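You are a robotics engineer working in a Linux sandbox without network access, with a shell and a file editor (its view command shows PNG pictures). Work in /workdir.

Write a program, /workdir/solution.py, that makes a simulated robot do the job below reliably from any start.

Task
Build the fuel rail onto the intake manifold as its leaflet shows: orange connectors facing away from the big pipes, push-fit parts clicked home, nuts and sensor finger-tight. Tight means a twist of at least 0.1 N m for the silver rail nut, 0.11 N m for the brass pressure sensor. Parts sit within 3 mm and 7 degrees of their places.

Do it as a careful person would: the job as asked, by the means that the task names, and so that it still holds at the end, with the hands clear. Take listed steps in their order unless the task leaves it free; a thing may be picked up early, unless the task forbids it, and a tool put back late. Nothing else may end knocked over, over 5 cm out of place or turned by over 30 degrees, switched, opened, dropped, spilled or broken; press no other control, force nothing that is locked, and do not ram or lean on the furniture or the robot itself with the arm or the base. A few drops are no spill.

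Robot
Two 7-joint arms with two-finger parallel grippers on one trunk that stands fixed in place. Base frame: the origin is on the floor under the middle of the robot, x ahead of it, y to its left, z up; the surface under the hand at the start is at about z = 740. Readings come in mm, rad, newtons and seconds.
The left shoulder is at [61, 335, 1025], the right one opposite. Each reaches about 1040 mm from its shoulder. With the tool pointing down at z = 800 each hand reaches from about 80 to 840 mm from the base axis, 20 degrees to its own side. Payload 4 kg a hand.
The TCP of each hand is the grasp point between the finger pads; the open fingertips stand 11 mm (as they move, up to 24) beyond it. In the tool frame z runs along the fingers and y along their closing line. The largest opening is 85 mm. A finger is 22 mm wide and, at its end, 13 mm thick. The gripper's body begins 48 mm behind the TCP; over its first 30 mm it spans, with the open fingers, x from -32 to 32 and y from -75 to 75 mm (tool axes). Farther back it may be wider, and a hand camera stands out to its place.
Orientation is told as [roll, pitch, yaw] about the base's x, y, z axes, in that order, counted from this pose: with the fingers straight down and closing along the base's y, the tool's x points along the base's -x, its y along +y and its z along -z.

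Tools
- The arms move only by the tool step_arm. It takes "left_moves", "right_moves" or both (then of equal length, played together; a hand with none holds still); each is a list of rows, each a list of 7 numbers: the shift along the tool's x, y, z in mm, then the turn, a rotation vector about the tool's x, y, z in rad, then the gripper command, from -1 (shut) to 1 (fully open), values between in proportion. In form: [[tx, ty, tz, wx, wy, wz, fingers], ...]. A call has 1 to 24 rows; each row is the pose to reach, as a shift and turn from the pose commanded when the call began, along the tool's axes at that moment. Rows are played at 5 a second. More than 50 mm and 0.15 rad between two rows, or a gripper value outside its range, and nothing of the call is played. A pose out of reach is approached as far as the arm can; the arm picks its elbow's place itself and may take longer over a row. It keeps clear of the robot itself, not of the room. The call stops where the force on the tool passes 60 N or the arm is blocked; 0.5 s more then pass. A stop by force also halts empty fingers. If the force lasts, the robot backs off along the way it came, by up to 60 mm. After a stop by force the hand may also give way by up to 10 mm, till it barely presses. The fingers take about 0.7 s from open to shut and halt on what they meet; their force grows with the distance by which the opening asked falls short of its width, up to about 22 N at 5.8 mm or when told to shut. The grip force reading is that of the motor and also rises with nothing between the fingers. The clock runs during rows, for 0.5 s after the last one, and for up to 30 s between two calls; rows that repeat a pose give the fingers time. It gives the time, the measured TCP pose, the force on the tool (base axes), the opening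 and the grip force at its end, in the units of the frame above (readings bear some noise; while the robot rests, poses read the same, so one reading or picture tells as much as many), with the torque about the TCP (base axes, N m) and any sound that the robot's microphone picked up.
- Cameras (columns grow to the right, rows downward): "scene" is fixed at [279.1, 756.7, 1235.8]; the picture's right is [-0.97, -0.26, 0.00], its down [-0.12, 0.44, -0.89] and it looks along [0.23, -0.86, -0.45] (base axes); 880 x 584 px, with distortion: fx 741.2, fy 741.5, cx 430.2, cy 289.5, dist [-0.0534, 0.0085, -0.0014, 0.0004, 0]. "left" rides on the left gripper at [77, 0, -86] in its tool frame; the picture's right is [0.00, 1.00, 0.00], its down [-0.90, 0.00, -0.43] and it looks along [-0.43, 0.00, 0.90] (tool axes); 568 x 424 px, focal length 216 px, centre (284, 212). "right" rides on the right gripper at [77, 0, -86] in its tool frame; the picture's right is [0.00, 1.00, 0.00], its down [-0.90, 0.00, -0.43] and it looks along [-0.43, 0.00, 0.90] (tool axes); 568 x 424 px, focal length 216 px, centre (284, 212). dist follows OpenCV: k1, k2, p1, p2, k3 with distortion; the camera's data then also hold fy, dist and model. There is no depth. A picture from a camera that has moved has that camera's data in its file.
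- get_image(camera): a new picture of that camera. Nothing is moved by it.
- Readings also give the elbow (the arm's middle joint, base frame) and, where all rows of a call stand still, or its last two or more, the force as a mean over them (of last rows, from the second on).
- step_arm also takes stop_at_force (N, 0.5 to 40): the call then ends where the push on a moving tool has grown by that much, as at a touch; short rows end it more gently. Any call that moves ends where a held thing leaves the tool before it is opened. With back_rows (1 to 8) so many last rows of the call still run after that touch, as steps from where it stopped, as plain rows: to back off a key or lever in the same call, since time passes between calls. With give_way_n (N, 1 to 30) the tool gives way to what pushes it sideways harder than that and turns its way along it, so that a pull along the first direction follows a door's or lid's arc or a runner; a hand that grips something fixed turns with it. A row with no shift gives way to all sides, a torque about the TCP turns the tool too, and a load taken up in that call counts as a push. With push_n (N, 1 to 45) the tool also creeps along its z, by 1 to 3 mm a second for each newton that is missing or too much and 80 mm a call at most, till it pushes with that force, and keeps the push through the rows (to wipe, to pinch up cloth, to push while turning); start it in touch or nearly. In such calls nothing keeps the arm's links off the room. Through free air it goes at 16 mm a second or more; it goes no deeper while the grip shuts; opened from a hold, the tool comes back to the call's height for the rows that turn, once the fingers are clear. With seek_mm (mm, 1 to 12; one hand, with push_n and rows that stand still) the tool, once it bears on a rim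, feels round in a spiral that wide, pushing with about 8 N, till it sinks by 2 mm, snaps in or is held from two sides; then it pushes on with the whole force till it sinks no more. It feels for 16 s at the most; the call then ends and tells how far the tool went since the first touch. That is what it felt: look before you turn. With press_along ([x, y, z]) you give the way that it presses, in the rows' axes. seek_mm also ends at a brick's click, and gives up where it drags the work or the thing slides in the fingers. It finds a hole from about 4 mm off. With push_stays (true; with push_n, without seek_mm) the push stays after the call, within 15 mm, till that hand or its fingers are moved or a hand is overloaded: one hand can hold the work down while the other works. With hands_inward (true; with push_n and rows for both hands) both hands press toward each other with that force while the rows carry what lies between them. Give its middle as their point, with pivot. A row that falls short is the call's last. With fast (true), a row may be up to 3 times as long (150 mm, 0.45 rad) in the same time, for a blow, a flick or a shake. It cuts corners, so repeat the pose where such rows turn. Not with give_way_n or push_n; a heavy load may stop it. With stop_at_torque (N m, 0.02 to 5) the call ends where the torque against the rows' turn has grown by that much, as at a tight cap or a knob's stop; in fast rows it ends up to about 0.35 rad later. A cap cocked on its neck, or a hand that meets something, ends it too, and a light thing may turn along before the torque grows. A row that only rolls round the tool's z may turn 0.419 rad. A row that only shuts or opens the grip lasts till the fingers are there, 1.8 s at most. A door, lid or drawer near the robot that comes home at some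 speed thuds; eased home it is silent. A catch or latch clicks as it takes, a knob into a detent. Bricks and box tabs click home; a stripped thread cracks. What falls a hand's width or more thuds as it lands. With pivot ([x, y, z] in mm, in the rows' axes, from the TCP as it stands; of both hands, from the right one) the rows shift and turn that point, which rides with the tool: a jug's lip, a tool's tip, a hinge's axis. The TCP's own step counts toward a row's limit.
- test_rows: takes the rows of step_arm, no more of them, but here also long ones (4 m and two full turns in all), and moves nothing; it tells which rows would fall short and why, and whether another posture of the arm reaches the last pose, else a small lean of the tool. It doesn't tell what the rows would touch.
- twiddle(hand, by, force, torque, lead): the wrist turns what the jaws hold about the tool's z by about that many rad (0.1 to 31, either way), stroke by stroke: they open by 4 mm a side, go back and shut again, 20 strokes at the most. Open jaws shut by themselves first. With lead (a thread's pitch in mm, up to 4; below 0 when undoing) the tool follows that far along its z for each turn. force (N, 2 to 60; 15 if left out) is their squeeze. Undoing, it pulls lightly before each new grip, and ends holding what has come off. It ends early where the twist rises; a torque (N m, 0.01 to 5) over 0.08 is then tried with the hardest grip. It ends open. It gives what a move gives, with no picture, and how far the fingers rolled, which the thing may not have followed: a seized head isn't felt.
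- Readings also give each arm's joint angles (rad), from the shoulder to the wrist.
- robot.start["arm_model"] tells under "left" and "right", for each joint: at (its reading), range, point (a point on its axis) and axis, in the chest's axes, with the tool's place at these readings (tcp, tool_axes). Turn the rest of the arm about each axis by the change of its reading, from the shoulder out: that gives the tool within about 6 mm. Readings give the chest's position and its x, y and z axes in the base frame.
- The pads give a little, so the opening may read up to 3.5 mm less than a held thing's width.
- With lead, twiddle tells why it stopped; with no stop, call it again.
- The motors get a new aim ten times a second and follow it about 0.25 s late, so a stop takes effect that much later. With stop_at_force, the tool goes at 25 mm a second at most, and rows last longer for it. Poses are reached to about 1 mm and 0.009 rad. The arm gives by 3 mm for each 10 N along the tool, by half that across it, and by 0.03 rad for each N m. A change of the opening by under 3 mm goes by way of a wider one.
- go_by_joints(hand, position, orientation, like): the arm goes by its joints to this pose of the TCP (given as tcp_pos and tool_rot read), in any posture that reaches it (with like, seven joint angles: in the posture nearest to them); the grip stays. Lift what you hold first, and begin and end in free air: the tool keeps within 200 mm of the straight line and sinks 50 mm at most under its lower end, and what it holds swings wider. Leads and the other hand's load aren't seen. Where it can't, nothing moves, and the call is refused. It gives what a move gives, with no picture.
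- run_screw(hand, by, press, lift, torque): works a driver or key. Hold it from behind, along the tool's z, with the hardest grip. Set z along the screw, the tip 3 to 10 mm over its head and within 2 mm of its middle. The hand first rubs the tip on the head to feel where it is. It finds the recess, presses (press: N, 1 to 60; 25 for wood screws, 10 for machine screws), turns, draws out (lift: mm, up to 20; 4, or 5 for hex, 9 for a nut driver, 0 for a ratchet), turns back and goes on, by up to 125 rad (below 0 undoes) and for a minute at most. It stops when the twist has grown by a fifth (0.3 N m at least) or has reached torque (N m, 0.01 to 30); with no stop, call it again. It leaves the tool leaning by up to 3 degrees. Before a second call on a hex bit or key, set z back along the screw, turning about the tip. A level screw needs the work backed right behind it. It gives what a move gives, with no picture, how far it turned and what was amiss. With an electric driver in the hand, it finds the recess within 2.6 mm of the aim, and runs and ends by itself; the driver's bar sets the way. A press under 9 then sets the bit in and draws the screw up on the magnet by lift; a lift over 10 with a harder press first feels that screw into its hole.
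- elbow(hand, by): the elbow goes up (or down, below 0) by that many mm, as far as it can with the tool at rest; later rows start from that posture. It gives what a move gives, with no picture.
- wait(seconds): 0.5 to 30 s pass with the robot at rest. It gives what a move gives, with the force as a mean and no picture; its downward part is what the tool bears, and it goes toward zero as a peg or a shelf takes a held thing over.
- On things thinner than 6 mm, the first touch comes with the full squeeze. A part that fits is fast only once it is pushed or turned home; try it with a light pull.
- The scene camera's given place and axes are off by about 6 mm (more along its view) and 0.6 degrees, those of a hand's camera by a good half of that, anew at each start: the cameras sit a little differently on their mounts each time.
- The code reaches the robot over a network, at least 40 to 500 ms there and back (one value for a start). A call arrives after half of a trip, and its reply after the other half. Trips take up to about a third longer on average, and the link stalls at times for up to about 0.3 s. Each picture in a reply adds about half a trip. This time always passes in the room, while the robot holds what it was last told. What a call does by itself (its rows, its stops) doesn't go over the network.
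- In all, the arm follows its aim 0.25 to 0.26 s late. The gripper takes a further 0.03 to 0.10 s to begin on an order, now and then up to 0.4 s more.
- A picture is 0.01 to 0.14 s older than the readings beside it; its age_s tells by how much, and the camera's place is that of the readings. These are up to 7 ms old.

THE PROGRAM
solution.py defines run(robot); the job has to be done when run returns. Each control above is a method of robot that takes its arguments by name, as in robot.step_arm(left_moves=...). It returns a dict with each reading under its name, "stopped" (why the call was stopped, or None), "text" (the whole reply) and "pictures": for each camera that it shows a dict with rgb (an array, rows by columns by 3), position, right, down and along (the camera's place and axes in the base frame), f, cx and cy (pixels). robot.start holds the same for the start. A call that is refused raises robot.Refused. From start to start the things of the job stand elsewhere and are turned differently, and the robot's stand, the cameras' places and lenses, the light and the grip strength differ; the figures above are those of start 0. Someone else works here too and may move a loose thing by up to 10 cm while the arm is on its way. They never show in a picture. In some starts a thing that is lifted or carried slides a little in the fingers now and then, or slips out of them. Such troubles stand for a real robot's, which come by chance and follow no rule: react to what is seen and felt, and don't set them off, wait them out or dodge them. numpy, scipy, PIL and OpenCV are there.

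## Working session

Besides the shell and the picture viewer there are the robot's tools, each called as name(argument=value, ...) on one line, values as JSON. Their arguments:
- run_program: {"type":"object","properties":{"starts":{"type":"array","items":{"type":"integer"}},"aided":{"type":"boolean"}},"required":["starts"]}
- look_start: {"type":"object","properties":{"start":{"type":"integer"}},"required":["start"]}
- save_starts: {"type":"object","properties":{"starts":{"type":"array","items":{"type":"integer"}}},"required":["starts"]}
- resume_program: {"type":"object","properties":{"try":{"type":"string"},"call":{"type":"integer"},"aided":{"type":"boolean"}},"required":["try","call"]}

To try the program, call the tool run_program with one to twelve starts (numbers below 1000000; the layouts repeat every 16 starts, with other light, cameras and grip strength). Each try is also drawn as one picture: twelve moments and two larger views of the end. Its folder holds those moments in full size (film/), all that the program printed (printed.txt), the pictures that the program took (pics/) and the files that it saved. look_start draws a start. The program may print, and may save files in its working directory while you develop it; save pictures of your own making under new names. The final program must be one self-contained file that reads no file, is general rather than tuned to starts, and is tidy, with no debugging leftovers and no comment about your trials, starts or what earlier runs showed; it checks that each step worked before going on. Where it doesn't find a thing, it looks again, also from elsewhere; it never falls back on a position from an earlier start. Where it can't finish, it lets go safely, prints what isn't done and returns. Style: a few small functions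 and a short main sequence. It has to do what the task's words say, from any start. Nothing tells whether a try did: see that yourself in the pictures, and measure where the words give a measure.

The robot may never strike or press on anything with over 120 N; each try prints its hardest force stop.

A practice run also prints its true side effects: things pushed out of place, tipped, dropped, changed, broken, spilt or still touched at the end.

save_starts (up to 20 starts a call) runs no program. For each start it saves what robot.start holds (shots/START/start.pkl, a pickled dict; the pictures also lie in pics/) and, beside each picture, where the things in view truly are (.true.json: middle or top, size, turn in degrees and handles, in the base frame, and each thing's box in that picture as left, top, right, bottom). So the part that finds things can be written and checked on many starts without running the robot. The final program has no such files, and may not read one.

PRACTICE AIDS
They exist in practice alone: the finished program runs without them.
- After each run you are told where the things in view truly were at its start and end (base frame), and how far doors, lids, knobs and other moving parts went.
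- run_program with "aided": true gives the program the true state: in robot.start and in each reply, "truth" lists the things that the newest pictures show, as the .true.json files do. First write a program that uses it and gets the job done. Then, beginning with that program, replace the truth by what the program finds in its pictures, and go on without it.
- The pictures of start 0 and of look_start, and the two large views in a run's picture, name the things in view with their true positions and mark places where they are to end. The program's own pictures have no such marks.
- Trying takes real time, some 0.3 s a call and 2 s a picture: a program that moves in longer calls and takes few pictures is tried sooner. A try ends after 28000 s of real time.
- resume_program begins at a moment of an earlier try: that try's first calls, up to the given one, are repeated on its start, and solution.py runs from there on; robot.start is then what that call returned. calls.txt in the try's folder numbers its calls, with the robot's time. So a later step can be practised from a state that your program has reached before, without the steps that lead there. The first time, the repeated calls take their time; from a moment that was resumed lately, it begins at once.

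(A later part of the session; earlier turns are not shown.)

View /workdir/runs/018_start11/film.png

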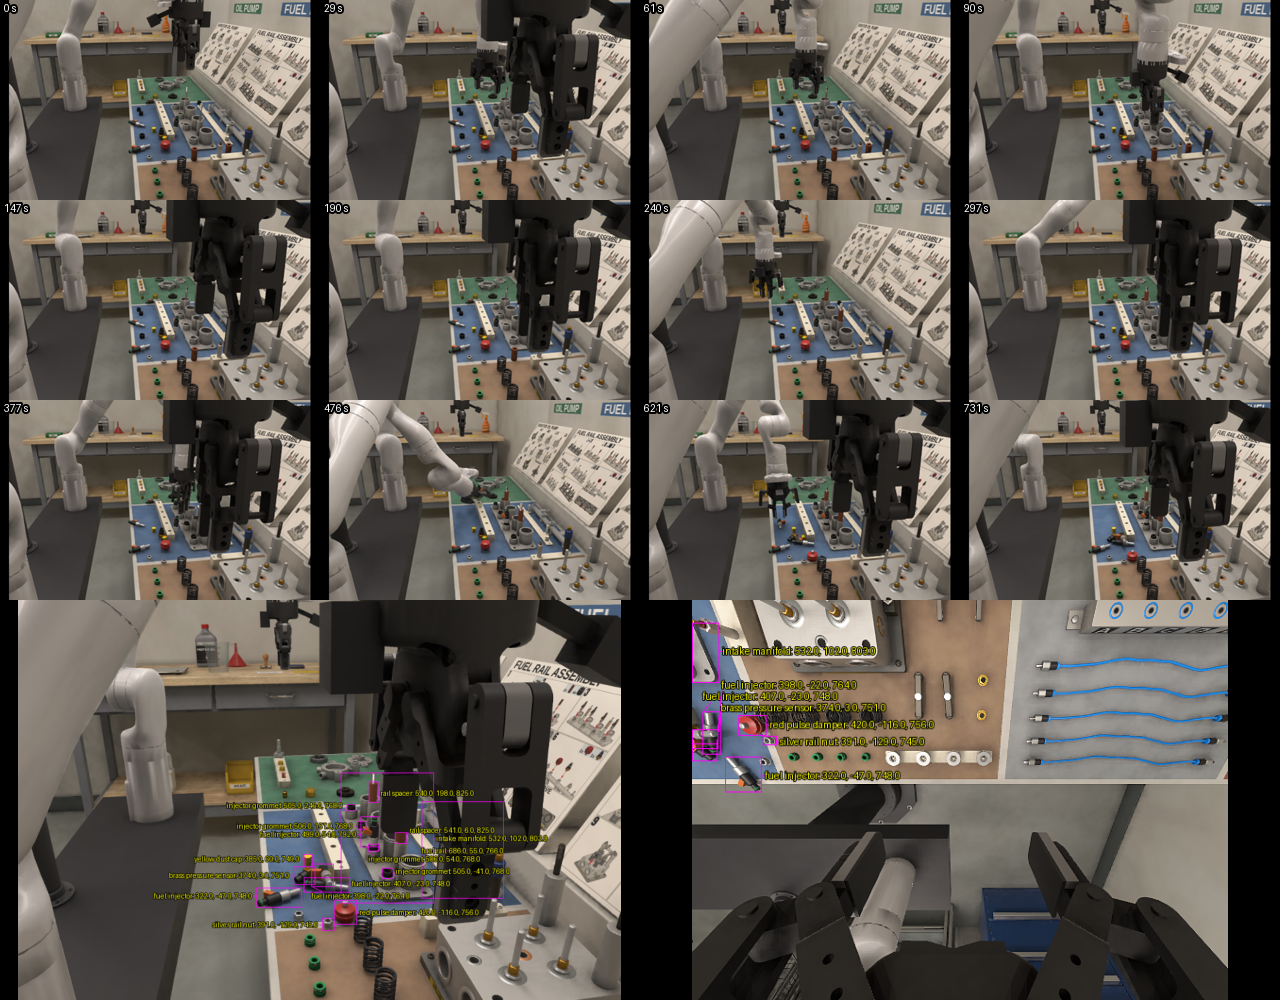

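```bash
cd /workdir && wc -l src/*.py && cat mk.sh lg.sh && cat src/a_geometry.py src/b_models.py
```

```text
  201 src/a_geometry.py
  112 src/b_models.py
  170 src/c_vision.py
  114 src/d_parts.py
   13 src/dev_log.py
  137 src/e_arm.py
  109 src/f_plan.py
  190 src/g_bench.py
  283 src/h_job.py
 1329 total
#!/bin/bash
# mk.sh extra.py... : dev build of solution.py
cat src/[a-y]_*.py src/dev_log.py "$@" > solution.py; python3 -m py_compile solution.py && rm -rf __pycache__
#!/bin/bash
# lg.sh run [from] [width]: compact log
tail -n +${2:-1} runs/$1*/log.txt | sed -E "s/; the commanded pose[^\"']*//g; s/stopped in row ([0-9]+) \((left|right) hand\): the force on the tool changed by as much as was asked/STOP\1/; s/, 'stopped in row.*//; s/'stopped': //; s/ Mz -?0\.0[012]? / /; s/F \[-?[01]\.[0-9], -?[01]\.[0-9], -?[01]\.[0-9]\]//; s/, /,/g; s/  +/ /g" | cut -c1-${3:-260}
"""Builds the fuel rail onto the intake manifold, as its leaflet shows.

Lengths are in mm, angles in rad, and a pose is a 4 x 4 matrix in the base frame. Every thing is a
list of rods and boxes, which serves to find it in the hand cameras and to keep the hands off it.
"""
from collections import namedtuple
from functools import cache
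from itertools import product

import cv2
import numpy as np
from numpy import pi
from numpy.linalg import inv, norm
from scipy.optimize import least_squares
from scipy.spatial.transform import Rotation


class Trouble(Exception):
    """A step did not work out."""


# ---------------------------------------------------------------- poses and solids

Piece = namedtuple("Piece", "pose half is_round bore colour has_edges", defaults=[True])


def frame(at=(0, 0, 0), turn=(0, 0, 0)):
    pose = np.eye(4)
    pose[:3, :3], pose[:3, 3] = Rotation.from_rotvec(turn).as_matrix(), at
    return pose


def frames(axes, angles):
    """Poses at the origin, one for each row of Euler angles."""
    poses = np.tile(np.eye(4), (len(angles), 1, 1))
    poses[:, :3, :3] = Rotation.from_euler(axes, angles).as_matrix()
    return poses


def apply(pose, points):
    return np.asarray(points, float) @ pose[:3, :3].T + pose[:3, 3]


def raised(pose, by):
    return frame((0, 0, by)) @ pose


def rotvec(pose):
    return Rotation.from_matrix(pose[:3, :3]).as_rotvec()


def apart(first, second):
    return norm(first[:3, 3] - second[:3, 3])


def tilt(pose):
    return np.arccos(np.clip(pose[..., 2, 2], -1, 1))


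def wrap(angle):
    return (angle + pi) % (2 * pi) - pi


def rod(colour, radius, low, high, x=0, y=0, bore=0):
    half = np.array([radius, radius, (high - low) / 2])
    return Piece(frame((x, y, (low + high) / 2)), half, True, bore, colour)


def box(colour, at, size, turn=(0, 0, 0)):
    return Piece(frame(at, turn), np.array(size) / 2, False, 0, colour)


def block(x0, x1, y0, y1, top):
    return box("", ((x0 + x1) / 2, (y0 + y1) / 2, top / 2), (x1 - x0, y1 - y0, top))


def placed(model, pose):
    return [piece._replace(pose=pose @ piece.pose) for piece in model]


def distances(points, pieces):
    """How far each piece is from each point; below 0 where the point is inside."""
    poses, half, is_round = (np.array([piece[k] for piece in pieces]) for k in range(3))
    local = (np.reshape(points, (1, -1, 3)) - poses[:, None, :3, 3]) @ poses[:, :3, :3]
    x, y, z = (abs(local[..., k]) - half[:, k, None] for k in range(3))
    x[is_round], y[is_round] = np.hypot(local[is_round, :, 0], local[is_round, :, 1]) - half[is_round, :1], -1e3
    return np.sqrt(x.clip(0) ** 2 + y.clip(0) ** 2 + z.clip(0) ** 2) + np.maximum(np.maximum(x, y), z).clip(None, 0)


def near(points, pieces, reach):
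    """The pieces within reach of any of the points."""
    return [piece for piece, gap in zip(pieces, distances(points, pieces).min(1)) if gap < reach] if pieces else []


def clearance(points, pieces):
    """The least distance between the points and the pieces, or 30 if it is more."""
    return distances(points, pieces).min(initial=30) if pieces else 30


def corners(piece):
    return apply(piece.pose, np.array(list(product((-1, 1), repeat=3))) * piece.half)


def crossing(starts, rays, piece):
    """At what multiples of the rays they enter and leave the piece."""
    start, ray, half = apply(inv(piece.pose), starts), rays @ piece.pose[:3, :3] + 1e-9, piece.half - 0.15
    ends = np.stack([(-half - start) / ray, (half - start) / ray])
    enter, leave = ends.min(0).max(-1), ends.max(0).min(-1)
    if piece.is_round:
        span = (ray[..., :2] ** 2).sum(-1)
        nearest = -(start * ray)[..., :2].sum(-1) / span
        chord = np.sqrt((nearest ** 2 - ((start[..., :2] ** 2).sum(-1) - half[0] ** 2) / span).clip(0))
        enter, leave = np.maximum(enter, nearest - chord), np.minimum(leave, nearest + chord)
    return enter, leave


def hidden(points, eye, pieces):
    """Which points have a piece between them and the eye."""
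    hit = np.zeros(len(points), bool)
    for piece in pieces:
        enter, leave = crossing(points, eye - points, piece)
        hit |= np.maximum(enter, 0) < np.minimum(leave, 1)
    return hit


class Relief:
    """How high the solids stand over each mm of the bench, once grown by each of some margins."""

    def __init__(self, solids, level, margins):
        self.corner, self.size = np.array([50, -700]), np.array([900, 1400])
        heights = np.zeros(self.size, np.float32)
        for piece in solids:
            cells = (corners(piece)[:, :2] - self.corner).round().astype(int).clip(0, self.size - 1)
            (x0, y0), (x1, y1) = cells.min(0), cells.max(0)
            feet = np.mgrid[x0:x1 + 1, y0:y1 + 1, :1].reshape(3, -1).T + (*self.corner, 0)
            enter, leave = crossing(feet, np.array([0, 0, 1]), piece)
            patch = heights[x0:x1 + 1, y0:y1 + 1]
            patch[:] = np.maximum(patch, (leave * (enter < leave)).reshape(patch.shape))
        discs = (np.uint8(np.hypot(*np.mgrid[-r:r + 1, -r:r + 1]) < r + 0.4) for r in margins)
        grown = [cv2.dilate(heights, disc).ravel() + r for disc, r in zip(discs, margins)]
        self.heights = np.maximum(grown, np.float32(level + 0.7))

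    def lack(self, points):
        """For each margin, how far each point would have to rise to keep it."""
        x, y = ((points[:, k] - (self.corner[k] - 0.5)).astype(int) for k in (0, 1))
        return self.heights.take(x * self.size[1] + y, 1, mode="clip") - points[:, 2]


def skin(pieces, gap):
    """Points all over the pieces, about `gap` apart; each with its normal and its piece's number."""
    def spread(low, high):
        return np.linspace(low, high, int((high - low) / gap) + 2)

    found = []
    for number, piece in enumerate(pieces):
        x, y, z = piece.half
        if piece.is_round:
            circles = [(x, h, 0) for h in spread(-z, z)]
            circles += [(r, s * z, s) for r in spread(piece.bore, x)[:-1] for s in (-1, 1)]
            faces = [(r * np.cos(a), r * np.sin(a), h, np.cos(a) * (not s), np.sin(a) * (not s), s)
                     for r, h, s in circles for a in spread(-pi * r, pi * r)[1:] / max(r, 1)]
        else:
            faces = [(*point, *(np.eye(3)[k] * np.sign(point[k])))
                     for point in product(spread(-x, x), spread(-y, y), spread(-z, z))
                     for k in range(3) if abs(point[k]) == piece.half[k]]
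        faces = np.array(faces)
        found.append(np.c_[apply(piece.pose, faces[:, :3]), faces[:, 3:] @ piece.pose[:3, :3].T, [number] * len(faces)])
    found = np.vstack(found)
    return found[distances(found[:, :3], pieces).min(0) > -0.1]


def line(start, end):
    """Points along an edge, each with the edge's direction."""
    length = norm(end - start)
    count = int(np.clip(length / 2.3, 2, 40))
    points = start + np.outer((np.arange(count) + 0.5) / count, end - start)
    return np.c_[points, np.tile((end - start) / length, (count, 1))]


def ring(radius, height):
    angle = np.linspace(0, 2 * pi, int(np.clip(radius * 4, 4, 36)), endpoint=False)
    c, s = np.cos(angle), np.sin(angle)
    return np.c_[radius * c, radius * s, height + 0 * c, -s, c, 0 * c]


def outline(piece, eye):
    """The edges of a piece as they would show from the eye."""
    radius, _, half = piece.half
    if piece.is_round:
        x, y, _ = apply(inv(piece.pose), eye)
        edges = [ring(r, z) for r in (radius, piece.bore) if r for z in (-half, half)]
        for angle in np.arctan2(y, x) + np.arccos(min(1, radius / np.hypot(x, y))) * np.array([-1, 1]):
            top = np.array([radius * np.cos(angle), radius * np.sin(angle), half])
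            edges.append(line(top * [1, 1, -1], top))
    else:
        edges = [line(np.roll([-1, a, b], k) * piece.half, np.roll([1, a, b], k) * piece.half)
                 for k, a, b in product(range(3), (-1, 1), (-1, 1))]
    edges = np.vstack(edges)
    return np.c_[apply(piece.pose, edges[:, :3]), edges[:, 3:] @ piece.pose[:3, :3].T]


# ---------------------------------------------------------------- the things

# The manifold's and the rail's x runs along them, their y towards the big pipes.
BOSSES, STUDS, NIPPLES, PORTS, STUD_Y = (-144, -48, 48, 144), (-96, 96), (-152, 152), (-40, 35), 34
MANIFOLD = [box("silver", (0, 26, 4), (368, 88, 8)),
            *(rod("silver", 14, 8, 28, x, bore=9.7) for x in BOSSES),
            *(rod("silver", 22, 8, 52, x, 42, bore=18) for x in BOSSES),
            *(rod("silver", 9.5, 8, 65, x, STUD_Y) for x in STUDS),
            *(rod("silver", 4, 65, 125, x, STUD_Y) for x in STUDS)]
RAIL = [*placed([rod("silver", 10, -167, 167)], frame(turn=(0, pi / 2, 0))),
        *(rod("silver", 10.7, -22, -6, x) for x in BOSSES),
        *(rod("silver", 10, 5, 20, x, bore=5.6) for x in PORTS),
        *(rod("silver", 3.9, 8, 30, x) for x in NIPPLES),
        *(box("silver", (x, 23, 8), (22, 46, 3.4)) for x in STUDS),
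        *(rod("silver", 4.5, 9.5, 9.8, x, STUD_Y) for x in STUDS)]
# The bench's frame lies on its top, under the rack, with x towards the wall.
RACK_HOLES, RACK_TOP = (-85.2, -25.3, 27.8, 77.8, 127.8, 177.8), 27
RACK = [rod("silver", 5.5, RACK_TOP - 0.1, RACK_TOP, 0, y) for y in RACK_HOLES]
# Rack, rail stand, ledge and leaflets; then the stations to the left and right, and their small kit.
FIXTURES = [block(-14, 14, -111, 201, RACK_TOP), block(178, 202, -167, 173, 4),
            *(rod("", 6, 4, 24, 190, y) for y in (-141, 147)), *(rod("", 4, 4, 40, 210, y) for y in (-93, 99)),
            *(block(202, 218, y - 10, y + 10, 4) for y in (-93, 99)),
            block(285, 400, -700, 700, 81), box("", (420, 0, 220), (100, 1400, 400), (0, 0.4, 0)),
            block(-80, -49, 368, 600, 45), rod("", 55, 0, 55, 100, 450),
            block(88, 211, -280, -252, 35), rod("", 7, 35, 85, 110, -266), rod("", 10, 35, 132, 187, -266),
            block(66, 237, -520, -318, 10), block(78, 230, -500, -337, 79), block(137, 163, -337, -316, 36),
            block(100, 235, -480, -370, 210)]
KIT = [rod("", 23, 0, 14, 89, 305), rod("", 13, 0, 17, 0, 308), rod("", 6, 0, 20, -66, 308),
       *(rod("", 14, 0, 44, 2, y) for y in (-267, -320, -374)), *(rod("", 7, 0, 12, -74, y) for y in (-266, -312, -359))]

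# A small part's z runs from its foot to its top, as it sits when fitted.
PARTS = {
    "spacer": [rod("brown", 9, 0, 40, bore=4.7)],
    "grommet": [rod("black", 8.75, 0, 15, bore=5.3)],
    "injector": [box("orange", (0, -13.1, 49.8), (12.3, 17.4, 9.6), (-0.44, 0, 0)), rod("silver", 4.75, 0, 22),
                 rod("silver", 8.5, 22, 38), rod("black", 8.5, 38, 60), rod("black", 5, 60, 76),
                 rod("green", 6, 69.5, 72.5)],
    "nut": [rod("silver", 7, 2, 11, bore=4), rod("silver", 8.5, 0, 2)],
    "damper": [rod("red", 15, 12.5, 29), rod("red", 17, 20.5, 23.5), rod("silver", 4.7, 0, 9.3),
               rod("red", 9, 10, 32)._replace(has_edges=False), rod("red", 3, 9.3, 33)._replace(has_edges=False)],
    "sensor": [rod("brass", 12, 9, 20), rod("brass", 4.7, 0, 9), rod("black", 9, 20, 32), rod("black", 7, 32, 41, bore=5)],
    "cap": [rod("yellow", 8, 16, 18), rod("yellow", 6.5, 0, 16, bore=4)]}
# The slants at which a part comes to rest, and the patches that give it away: colour, radius, height.
RESTS = {"spacer": (0, pi / 2), "grommet": (0, pi / 2), "injector": (0, pi / 2), "nut": (0, pi, 1.7),
         "damper": (0, pi, 1.4), "sensor": (0, pi, 1.75), "cap": (0, pi, 1.5)}
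PATCHES = {"spacer": [("brown", 9, 30), ("brown", 9, 12)], "grommet": [("black", 9, 10)], "nut": [("silver", 7, 8)],
           "injector": [("orange", 6, 11), ("orange", 6, 53)], "damper": [("red", 15, 20)],
           "sensor": [("brass", 11, 16), ("black", 8, 32)], "cap": [("yellow", 8, 12)]}
# Ranges of hue (degrees), saturation and value, once the picture is balanced on the blue mat.
COLOURS = {"brown": (5, 25, 0.35, 1, 25, 200), "red": (-12, 7, 0.38, 1, 60, 255), "orange": (14, 30, 0.45, 1, 95, 255),
           "brass": (35, 50, 0.32, 1, 40, 255), "yellow": (50, 66, 0.36, 1, 70, 255), "green": (125, 165, 0.4, 1, 40, 255),
           "black": (-180, 180, 0, 1, 0, 92), "silver": (-180, 180, 0, 0.17, 85, 255)}


MODELS = {"manifold": MANIFOLD, "rail": RAIL, **PARTS}


def grip(height, width, depth=5, x=0, turn=(0, 0, 0), spins=()):
    """A round stretch for the pads: its frame, its width, and how far the tips reach past it."""
    return frame((x, 0, height), turn), width, depth, spins


def endwise(length):
    return grip(length / 2, length, turn=(pi / 2, 0, 0), spins=(0, pi))


GRIPS = {"spacer": [grip(28, 18), grip(18, 18), endwise(40)], "grommet": [grip(13.5, 18), grip(9, 18), endwise(15)],
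         "cap": [grip(16, 16), endwise(18)], "nut": [grip(8.5, 15), endwise(11)], "damper": [grip(21, 34), endwise(33)],
         "sensor": [grip(16, 25), grip(28, 18), endwise(41)],
         "injector": [grip(50, 17, spins=(-pi / 2, pi / 2)), grip(30, 17), endwise(76), grip(71, 12), grip(11, 10)],
         "rail": [grip(0, 20, 10, -2, (0, pi / 2, 0)), *(grip(16, 20, x=x) for x in PORTS)]}

# The leaflet's steps in order. For each kind: its seats on the manifold, how far above its seat it
# first meets its mate, and what holds it there.
Step = namedtuple("Step", "seats entry fastening")
STEPS = {"spacer": Step([(x, STUD_Y, 65) for x in STUDS], 61, "weight"),
         "grommet": Step([(x, 0, 21) for x in BOSSES], 7, "weight"),
         "injector": Step([(x, 0, 14) for x in BOSSES], 22, "click"),
         "rail": Step([(0, 0, 99)], 21, "click"),
         "nut": Step([(x, STUD_Y, 109) for x in STUDS], 17, "thread"),
         "damper": Step([(PORTS[0], 0, 110)], 9, "click"),
         "sensor": Step([(PORTS[1], 0, 110)], 9, "thread"),
         "cap": Step([(x, 0, 113) for x in NIPPLES], 16, "click")}
KEYED, PITCH, TIGHT = ("injector", "rail"), 1.25, 0.18


@cache
def body(kind):
    """Points all over a thing, in its own frame."""
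    return skin(MODELS[kind], 3 if kind in PARTS else 6)[:, :3]


def middle(kind, pose):
    return apply(pose, (0, 0, (body(kind)[:, 2].min() + body(kind)[:, 2].max()) / 2))


@cache
def hand_model(width):
    """The hand in its tool frame: pads, fingers, knuckles, outer links, body, wrist and camera."""
    tip, side = fingertip(width), width / 2
    pair = [((0, side + 3.5, tip - 19), (22, 7, 38)), ((0, side + 6.5, tip - 24), (21, 13, 38)),
            ((0, side + 14, tip - 52), (38, 32, 30)), ((0, 52, -70), (34, 48, 72))]
    return [*(box("black", np.multiply(at, (1, s, 1)), size) for at, size in pair for s in (-1, 1)),
            box("black", (0, 0, -70), (60, 80, 50)), rod("black", 47, -340, -95),
            box("black", (72, 0, -150), (80, 48, 130))]


def fingertip(width):
    """How far the fingertips stand beyond the TCP at this opening."""
    return 24 - 0.93 * (57 - np.sqrt(57 ** 2 - (width / 2 - 5) ** 2))
```

```bash
cd /workdir && cat src/e_arm.py src/f_plan.py
```

```text
# ---------------------------------------------------------------- the arms

def tool(at, yaw, lean=(0, 0)):
    """A tool pose: fingers down, camera towards `yaw`, then the wrist leant towards x and y."""
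    return frame(at, (-lean[1], lean[0], 0)) @ frame(turn=(0, 0, yaw)) @ frame(turn=(pi, 0, 0))


def heading(poses):
    camera = poses[..., :2, 0] + poses[..., :2, 2] * poses[..., 2, :1] / (1.000001 - poses[..., 2, 2:3])
    return np.arctan2(camera[..., 1], camera[..., 0])


def tool_terms(pose):
    """The arguments of tool() for this pose, in one row."""
    return np.r_[pose[:3, 3], heading(pose), -pose[:2, 2] * (pi - tilt(pose)) / (norm(pose[:2, 2]) + 1e-12)]


@cache
def hand_skin(width):
    model = hand_model(width)
    return np.vstack([skin(model[:4], 2.5), skin(model[4:8], 5), skin(model[8:], 10)])[:, :3]


class Arm:
    def __init__(self, robot, side):
        self.robot, self.side, self.sign = robot, side, 1 if side == "left" else -1
        self.shoulder = np.array([60, 335 * self.sign, 1025])
        self.home = tool((380, 490 * self.sign, 1060), 0)
        self.mount, self.opening, self.heard = np.eye(4), 85, ""
        self.note(robot.start)

    def note(self, reply, aim=None):
        """Takes in a reply. The aim that rows count from is drawn towards the pose measured."""
        def reading(name):
            return reply[f"{self.side}_{name}"]

        self.pose = frame(reading("tcp_pos"))
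        turn = Rotation.from_euler("xyz", reading("tool_rot")) * Rotation.from_euler("y", pi)
        self.pose[:3, :3] = turn.as_matrix()
        self.width, self.wrist = reading("gripper_width"), reading("joint angles")[6]
        self.heard += str(reply.get("heard") or "")
        if aim is None or reply["stopped"] or "out of reach" in reply["text"] or apart(aim, self.pose) > 6:
            self.aim = self.pose
        else:
            error = inv(aim) @ self.pose
            self.aim = aim @ frame(0.3 * error[:3, 3], 0.3 * rotvec(error))
        log_reply(self, reply)  #DEV
        return reply

    def is_parked(self):
        return apart(self.pose, self.home) < 15

    def is_holding(self):
        return self.opening == 0 and self.width > 4

    def stretch(self, poses):
        """From the shoulder to the wrist."""
        return poses[..., :3, 3] - 310 * poses[..., :3, 2] - self.shoulder

    def bearing(self, poses):
        return np.arctan2(self.stretch(poses)[..., 1], self.stretch(poses)[..., 0])

    def strain(self, poses):
        """How awkward poses are for this arm; infinite where they are out of reach."""
        length, bearing = norm(self.stretch(poses), axis=-1), self.bearing(poses)
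        twist = abs(wrap(heading(poses) - bearing))
        within = (length > 300) & (length < 710) & (twist < 2.75 - 0.4 * (pi - tilt(poses))) & (bearing * self.sign > -1.2)
        return np.where(within, 0.04 * twist ** 2 + ((length - 480) / 400) ** 2, np.inf)

    def path(self, goals, step):
        """Tool terms from here through the goals in straight lines, turning the way the wrist allows."""
        def unwound(pose, middle):
            terms = tool_terms(pose)
            terms[3] = middle + wrap(terms[3] - middle)
            return terms

        path = [unwound(self.aim, self.bearing(self.aim) - self.sign * self.wrist)]
        for goal in goals:
            change = unwound(goal, self.bearing(goal)) - path[-1]
            count = int(max(norm(change[:3]) / step, (abs(change[3]) + norm(change[4:])) / 0.13)) + 1
            path += list(np.linspace(path[-1], path[-1] + change, count + 1)[1:])
        return [tool(terms[:3], terms[3], terms[4:]) for terms in path[1:]]

    def play(self, poses, **options):
        steps = [inv(self.aim) @ pose for pose in poses]
        rows = [[*map(float, (*step[:3, 3], *rotvec(step), self.opening / 42.5 - 1))] for step in steps]
        return self.note(self.robot.step_arm(**{f"{self.side}_moves": rows}, **options), poses[-1])

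    def go(self, *goals, step=45, **options):
        """Moves through the goals; returns why it stopped early, if it did."""
        path = self.path(goals, step)
        for first in range(0, len(path), 20):
            reply = self.play(path[first:first + 20], **options)
            if reply["stopped"] or self.aim is self.pose:
                return reply["stopped"] or "out of reach"

    def feel(self, goal, force, step=5):
        """Moves slowly till the push grows by this force; returns how far short of the goal it ends."""
        stopped = self.go(goal, step=step, stop_at_force=force)
        if stopped and "force" not in stopped:
            raise Trouble(stopped)
        return self.pose[2, 3] - goal[2, 3]

    def vantage(self, pose, relief):
        """The pose, raised till the hand has room."""
        return raised(pose, relief.lack(apply(pose, hand_skin(round(self.width)))).max(initial=0))

    def travel(self, goal, relief, load=np.empty((0, 3))):
        """Goes up, across and down to the goal, as low as the relief allows for the hand and its load."""
        points = np.vstack([hand_skin(round(self.width)), load])
        height = max(pose[2, 3] + relief.lack(apply(pose, points)).max() for pose in [self.aim, *self.path([goal], 15)])
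        up, over = (raised(pose, max(height - pose[2, 3], 0)) for pose in (self.aim, goal))
        stopped = self.go(up, up, over, over, goal, goal, step=25 if len(load) else 45)
        if stopped == "out of reach":
            self.go(over, step=20)
            stopped = self.go(goal, goal, step=20)
        if stopped:
            raise Trouble(f"the {self.side} hand did not get through: {stopped}")

    def grip(self, opening):
        if opening != self.opening:
            self.opening, aim = opening, self.aim
            self.play([aim])
            self.aim = aim

    def twiddle(self, angle):
        """Screws on what is between the fingers; tells whether it came tight."""
        reply = self.note(self.robot.twiddle(hand=self.side, by=angle, lead=PITCH, torque=TIGHT))
        self.opening = self.width
        return "torque asked for" in str(reply["stopped"])

    def look(self):
        picture = self.robot.get_image(camera=self.side)["pictures"][self.side]
        log_view(self, picture)  #DEV
        return View(picture, self.mount, placed(hand_model(self.width), self.pose))


# ---------------------------------------------------------------- planning grasps

Thing = namedtuple("Thing", "kind pose")
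Move = namedtuple("Move", "arm hold width goal tightness")
TURNS = np.arange(24) * pi / 12
SPUN = frames("z", TURNS[:, None])
SPARE, TOUCHING = 8, 20


def awkwardness(tools):
    """The cost of a hand's slant; infinite if it leans too far or closes too steeply."""
    lean, cant = pi - tilt(tools), abs(tools[..., 2, 1])
    return np.where((lean < 1.1) & (cant < 0.55), 0.5 * lean + 0.4 * lean ** 2 + 2 * cant, np.inf)


def cheapest(costs, surcharge):
    """The index with about the least cost plus surcharge, or None, and that sum. Works out few surcharges."""
    best, least = None, TOUCHING
    for index in np.argsort(costs):
        if costs[index] + 0.1 >= least:
            break
        if (total := costs[index] + surcharge(index)) < least:
            best, least = index, total
    return best, least


def even_terms(thing):
    """Evenly spaced grasps, as rows of: which grip, spin round it, lean, and shift along and into the pads."""
    rows = []
    for rank, (spot, _, _, spins) in enumerate(GRIPS[thing.kind]):
        x, y = (thing.pose @ spot)[2, :2]
        rows += product([rank], spins or np.arctan2(y, x) + TURNS, TURNS, (0, -6, 6), [0])
    return np.array(rows)[grasps(thing, np.array(rows))[2] < np.inf]


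def grasps(thing, terms):
    """For rows of terms: the tool's poses in the thing's frame, the widths and the costs."""
    rank, spin, lean, along, into = terms.T
    spots, widths, depths = (np.array([grip[k] for grip in GRIPS[thing.kind]])[rank.astype(int)] for k in range(3))
    holds = spots @ frames("ZYX", np.c_[spin, lean, pi + 0 * spin])
    holds[:, :3, 3] += along[:, None] * holds[:, :3, 0] + (into + depths - fingertip(widths))[:, None] * holds[:, :3, 2]
    return holds, widths, awkwardness(thing.pose @ holds) + 0.3 * rank + 0.06 * np.hypot(along, into)


class Planner:
    """Finds grasps that keep the hand clear of the solids, both where a thing is and where it goes."""

    def __init__(self, arms, solids, level):
        self.arms, self.relief, self.known = arms, Relief(solids, level, (0, 1, 2, 3, 5)), {}

    def tightness(self, pose, width):
        """The cost of the lack of room round the open hand; over TOUCHING by how much of it would touch."""
        key = (*np.round(pose[:3] * [50, 50, 50, 3]).flat, width)
            for stride in (15, 1):
                lack = self.relief.lack(apply(pose, hand_skin(min(width + SPARE, 85))[::stride]))
                if lack[0].max() > 0:
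                    break
            touch = (stride * lack[0].clip(0, 4).sum()) ** 0.5 / 4
            self.known[key] = TOUCHING + touch if touch else (1.5, 0.8, 0.4, 0.2, 0)[(lack[1:].max(1) < 0).sum()]

    def pick_cost(self, thing, hold, width):
        cost = self.tightness(thing.pose @ hold, width)
        fouls = cost < TOUCHING and clearance(apply(inv(hold), body(thing.kind)), hand_model(width)[:6]) < -0.7
        return cost + TOUCHING * fouls

    def difficulty(self, thing, terms):
        """The cost of the best of these grasps."""
        holds, widths, costs = grasps(thing, terms)
        return cheapest(costs, lambda k: self.pick_cost(thing, holds[k], widths[k]))[1]

    def options(self, thing):
        """Yields the terms of the even grasps if one of them is easy, then with others bred from the best."""
        brood = [even_terms(thing)]
        if self.difficulty(thing, brood[0]) < 0.75:
            yield brood[0]
        has_spins = np.array([bool(grip[3]) for grip in GRIPS[thing.kind]])
        for size in (1, 1, 0.7, 0.7, 0.5, 0.3):
            costs = [cost + (cost < np.inf and self.pick_cost(thing, hold, width)) for hold, width, cost in zip(*grasps(thing, brood[-1]))]
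            ranked = brood[-1][np.argsort(costs)]
            terms = np.vstack([ranked[ranked[:, 0] == rank][:40 // len(has_spins)] for rank in range(len(has_spins))]).repeat(10, 0)
            steps = size * DICE.normal(0, (0, 0.1, 0.1, 2, 2), terms.shape)
            steps[has_spins[terms[:, 0].astype(int)], 1] = 0
            brood.append((terms + steps).clip((0, -99, -99, -8.5, -3), (9, 99, 99, 8.5, 8)))
        yield np.vstack(brood)

    def move(self, thing, terms, goals):
        """The easiest move of the thing to one of the goals by one of these grasps, or None."""
        @cache
        def at_start(pick):
            return self.pick_cost(thing, holds[pick], widths[pick])

        def at_both_ends(index):
            _, pick, goal = np.unravel_index(index, totals.shape)
            return at_start(pick) + (at_start(pick) < TOUCHING and self.tightness(ends[pick, goal], widths[pick]))

        if not len(terms):
            return None
        holds, widths, costs = grasps(thing, terms)
        ends = np.array(goals) @ holds[:, None]
        totals = np.array([(costs + arm.strain(thing.pose @ holds) + 0.1 * arm.is_parked())[:, None]
                           + awkwardness(ends) + 0.5 * arm.strain(raised(ends, 30)) for arm in self.arms])
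        best, _ = cheapest(totals.ravel(), at_both_ends)
        if best is not None:
            side, pick, goal = np.unravel_index(best, totals.shape)
            return Move(self.arms[side], holds[pick], widths[pick], goals[goal], at_start(pick))
```

```bash
cd /workdir && cat src/g_bench.py
```

```text
# ---------------------------------------------------------------- what lies where

RACK_VIEWS = [((-30, 45, 170), 0), ((0, 130, 150), -pi / 2), ((0, -40, 150), pi / 2), ((50, 45, 170), 0, (-0.4, 0)),
              ((-45, 45, 140), 0, (0.55, 0))]
SURVEY = {"left": [(-105, 60), (30, 60), (170, 80), (150, 250), (20, 250), (-105, 240)],
          "right": [(-105, -90), (30, -90), (170, -80), (130, -240), (20, -240), (-105, -240)]}


def pieces_of(things):
    return [piece for kind, pose in things for piece in placed(MODELS[kind], pose)]


def is_sure(kind, fit):
    """Whether a likeness is good enough; black and silver are common, so such parts need more."""
    return fit > (0.4 if kind in ("grommet", "nut") else 0.3)


class Bench:
    """Keeps track of the things by looking at them with the two hands."""

    def __init__(self, robot):
        self.arms = [Arm(robot, "left"), Arm(robot, "right")]
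        self.pose, self.manifold, self.loose, self.fitted, self.snags = frame((420, 50, 740)), None, [], [], []

    @property
    def level(self):
        return self.pose[2, 3]

    def assembly(self):
        return MANIFOLD + pieces_of(self.fitted)

    def but(self, *things):
        """The loose things other than these."""
        return [other for other in self.loose if all(other is not thing for thing in things)]

    def solids(self, *without):
        """The things and the fixtures. Till the manifold is found, a block stands for it."""
        if self.manifold is None:
            return placed([*FIXTURES, block(0, 285, -260, 260, 105)], self.pose)
        return placed(FIXTURES, self.pose) + placed(self.assembly(), self.manifold) + pieces_of(self.but(*without))

    def obstacles(self, *without):
        """The solids, the neighbours' kit where no part lies in its place, and what the fingers have met."""
        points = np.vstack([apply(pose, body(kind)) for kind, pose in self.loose] + [np.zeros(3)])
        kit = [piece for piece in placed(KIT, self.pose) if clearance(points, [piece]) > -3]
        return self.solids(*without) + kit + self.snags

    def relief(self):
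        """What the hands keep over on their way: all that is known, and room for unseen small parts."""
        return Relief(self.obstacles(), self.level + 40, [13])

    def travel(self, arm, goal, *load):
        """Parks the other arm, then takes this one to the goal."""
        relief = self.relief()
        for other in self.arms:
            if other is not arm and not other.is_parked():
                other.travel(other.home, relief)
        arm.travel(goal, relief, *load)

    def look_from(self, arm, poses):
        """Pictures from the poses, each raised till the hand has room."""
        views, relief = [], self.relief()
        for pose in poses:
            self.travel(arm, arm.vantage(pose, relief))
            views.append(arm.look())
        return views

    def calibrate(self):
        """Finds the rack, and measures on it the bench's pose and how each camera sits."""
        views, holes = [], [(RACK_TOP, 5.5, [(0, y) for y in RACK_HOLES])]
        for spot in ((370, 100), (440, 220), (440, -20), (300, 100)):
            views += self.look_from(self.arms[0], [tool((*spot, 1000), 0)])
            found, score = find_by_holes(holes, views, self.pose, 0, 5, np.arange(-0.5, 0.5, 0.008))
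            if score > 0.6:
                break
        else:
            raise Trouble("the rack was not found")
        self.pose = found
        for arm in self.arms:
            views = self.look_from(arm, [self.pose @ tool(*terms) for terms in RACK_VIEWS])
            arm.mount, self.pose = calibrate(views, self.pose)
            log("CALIBRATED", arm.mount[:3, 3], pstr(self.pose))  #DEV

    def survey(self, shift=0):
        """Looks over the whole bench and finds anew all that is not fitted yet."""
        views = []
        for arm in sorted(self.arms, key=Arm.is_parked):
            arm.grip(85)
            views += self.look_from(arm, [self.pose @ tool((x + shift, y + shift, 165), 0) for x, y in SURVEY[arm.side]])
        self.find_manifold(views)
        self.loose = []
        if self.missing("rail"):
            self.find_rail(views)
        for kind in ("injector", "damper", "sensor", "spacer", "cap", "grommet", "nut"):
            self.find_parts(kind, views)
        log("SURVEY", pstr(self.manifold), *(f"\n   {k} {pstr(p)}" for k, p in self.loose))  #DEV

    def missing(self, kind):
        """The seats for this kind that are still empty."""
        return [frame(place) for place in STEPS[kind].seats
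                if all(thing.kind != kind or norm(thing.pose[:3, 3] - place) > 5 for thing in self.fitted)]

    def fit_manifold(self, pose, views):
        others = views[0].hand[:8] if len(views) == 1 else []
        return refine(self.assembly(), pose, views, np.array([2, 2, 0.2, 0.001, 0.001, 0.02]), others=others)

    def find_manifold(self, views):
        pose, _ = find_by_holes([(52, 18, [(x, 42) for x in BOSSES])], views, self.pose, 0)
        poses = [pose, pose @ frame((0, 84, 0), (0, 0, pi))] + [self.manifold] * (self.manifold is not None)
        pose, agreement = max((self.fit_manifold(pose, views) for pose in poses), key=lambda found: found[1])
        log("manifold agreement", agreement)  #DEV
        if agreement < 0.45:
            raise Trouble("the manifold was not found")
        self.manifold = pose

    def fit_rail(self, pose, views):
        return refine(RAIL, pose, views, np.array([2, 2, 1, 0.03, 0.005, 0.02]), others=placed(self.assembly(), self.manifold))

    def find_rail(self, views):
        holes = [(20, 5.6, [(x, 0) for x in PORTS]), (9.7, 4.5, [(x, STUD_Y) for x in STUDS])]
        pose, agreement = max((self.fit_rail(find_by_holes(holes, views, self.pose, height)[0], views)
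                               for height in (22, 34)), key=lambda found: found[1])
        log("rail agreement", agreement)  #DEV
        self.loose += [Thing("rail", pose)] * int(agreement > 0.35)

    def locate(self, kind, spot, views, others):
        """The best pose and fit for a part at the spot, on the bench or on a ledge of what is under it."""
        tops = [top for top in (8, RACK_TOP) if clearance([*spot[:2], self.level + top - 1], others) < 0]
        pose, fit = max((locate(kind, spot, views, others, self.level + top) for top in [0] + tops[-1:]), key=lambda found: found[1])
        return pose, fit - 0.15 * (clearance(middle(kind, pose), placed(KIT, self.pose)) < 0)

    def find_parts(self, kind, views):
        """Adds the best likenesses of this kind to the loose things, as many as are still wanted."""
        found, wanted, solids = [], len(self.missing(kind)), self.solids()
        for spot in patches(kind, views, self.pose) if wanted else []:
            taken = [piece for pose, fit in found if fit > 0.4 for piece in placed(PARTS[kind][:1], pose)]
            if spot[0] > self.pose[0, 3] - 165 and clearance(spot, solids) > 1 - 7 * (kind == "injector") and clearance(spot, taken) > 5:
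                found.append(self.locate(kind, spot, views, solids))
            if sum(is_sure(kind, fit - 0.12) for _, fit in found) >= wanted or len(found) > 25:
                break
        kept = []
        for pose, fit in sorted(found, key=lambda found: -found[1]):
            if is_sure(kind, fit) and len(kept) < wanted and all(norm(middle(kind, pose) - middle(kind, other)) > 10 for other in kept):
                kept.append(pose)
                log("  found", kind, fit)  #DEV
        self.loose += [Thing(kind, pose) for pose in kept]

    def close_views(self, arm, spot, yaw):
        """Three pictures of the spot from near by, with the camera on a side that sees it."""
        def trio(index):
            above = tool((*spot[:2], max(spot[2] + 55, self.level + 80)), yaws[index])
            return [arm.vantage(above @ frame(shift), relief) for shift in ((0, -60, 0), (0, 60, 0), (30, 0, 0))]

        def drawback(index):
            return sum(2 * hidden(spot[None], apply(pose, (77, 0, -86)), solids)[0] + (pose[2, 3] - spot[2]) / 150 - 0.35
                       for pose in trio(index))

        yaws, relief, solids = yaw + TURNS[::3], self.relief(), near(spot, self.solids(), 150)
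        solids = [piece for piece in solids if clearance(spot, [piece]) > 4]
        costs = 0.3 * abs(wrap(TURNS[::3])) + arm.strain(np.array([tool(spot + (0, 0, 90), yaw) for yaw in yaws])).clip(None, 9)
        return self.look_from(arm, trio(cheapest(costs, drawback)[0]))

    def recognise(self, thing, views):
        """The thing's pose and fit in these views; it is sought afresh unless it is where it was."""
        kind, others = thing.kind, self.solids(thing)
        if kind == "rail":
            return self.fit_rail(thing.pose, views)
        spot = apply(thing.pose, PARTS[kind][0].pose[:3, 3])
        turn = 0.003 if kind != "injector" and abs(thing.pose[2, 2]) > 0.999 else 0.1
        pose, fit = polish(kind, best_roll(kind, thing.pose, views), views, near(spot, others, 100), (2, 2, 1, turn, turn, 0.2))
        return (pose, fit) if fit > 0.6 else max((pose, fit), self.locate(kind, spot, views, others), key=lambda found: found[1])

    def examine(self, thing, arm, yaw):
        """Looks closely at a loose thing and its neighbours; returns the thing as it truly lies."""
        spot = middle(thing.kind, thing.pose)
        views = self.close_views(arm, spot, yaw)
        pose, fit = self.recognise(thing, views)
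        log("EXAMINE", thing.kind, pstr(thing.pose), "->", pstr(pose), fit)  #DEV
        self.loose = self.but(thing)
        if not is_sure(thing.kind, fit):
            raise Trouble(f"no {thing.kind} lies where one was seen")
        self.loose.append(Thing(thing.kind, pose))
        for index, other in enumerate(self.loose[:-1]):
            if other.kind != "rail" and clearance(spot, placed(PARTS[other.kind], other.pose)) < 30:
                pose, fit = self.recognise(other, views)
                self.loose[index] = Thing(other.kind, pose) if fit > 0.4 else other
                log("  neighbour", other.kind, pstr(other.pose), "->", pstr(pose), fit)  #DEV
        return self.loose[-1]
```

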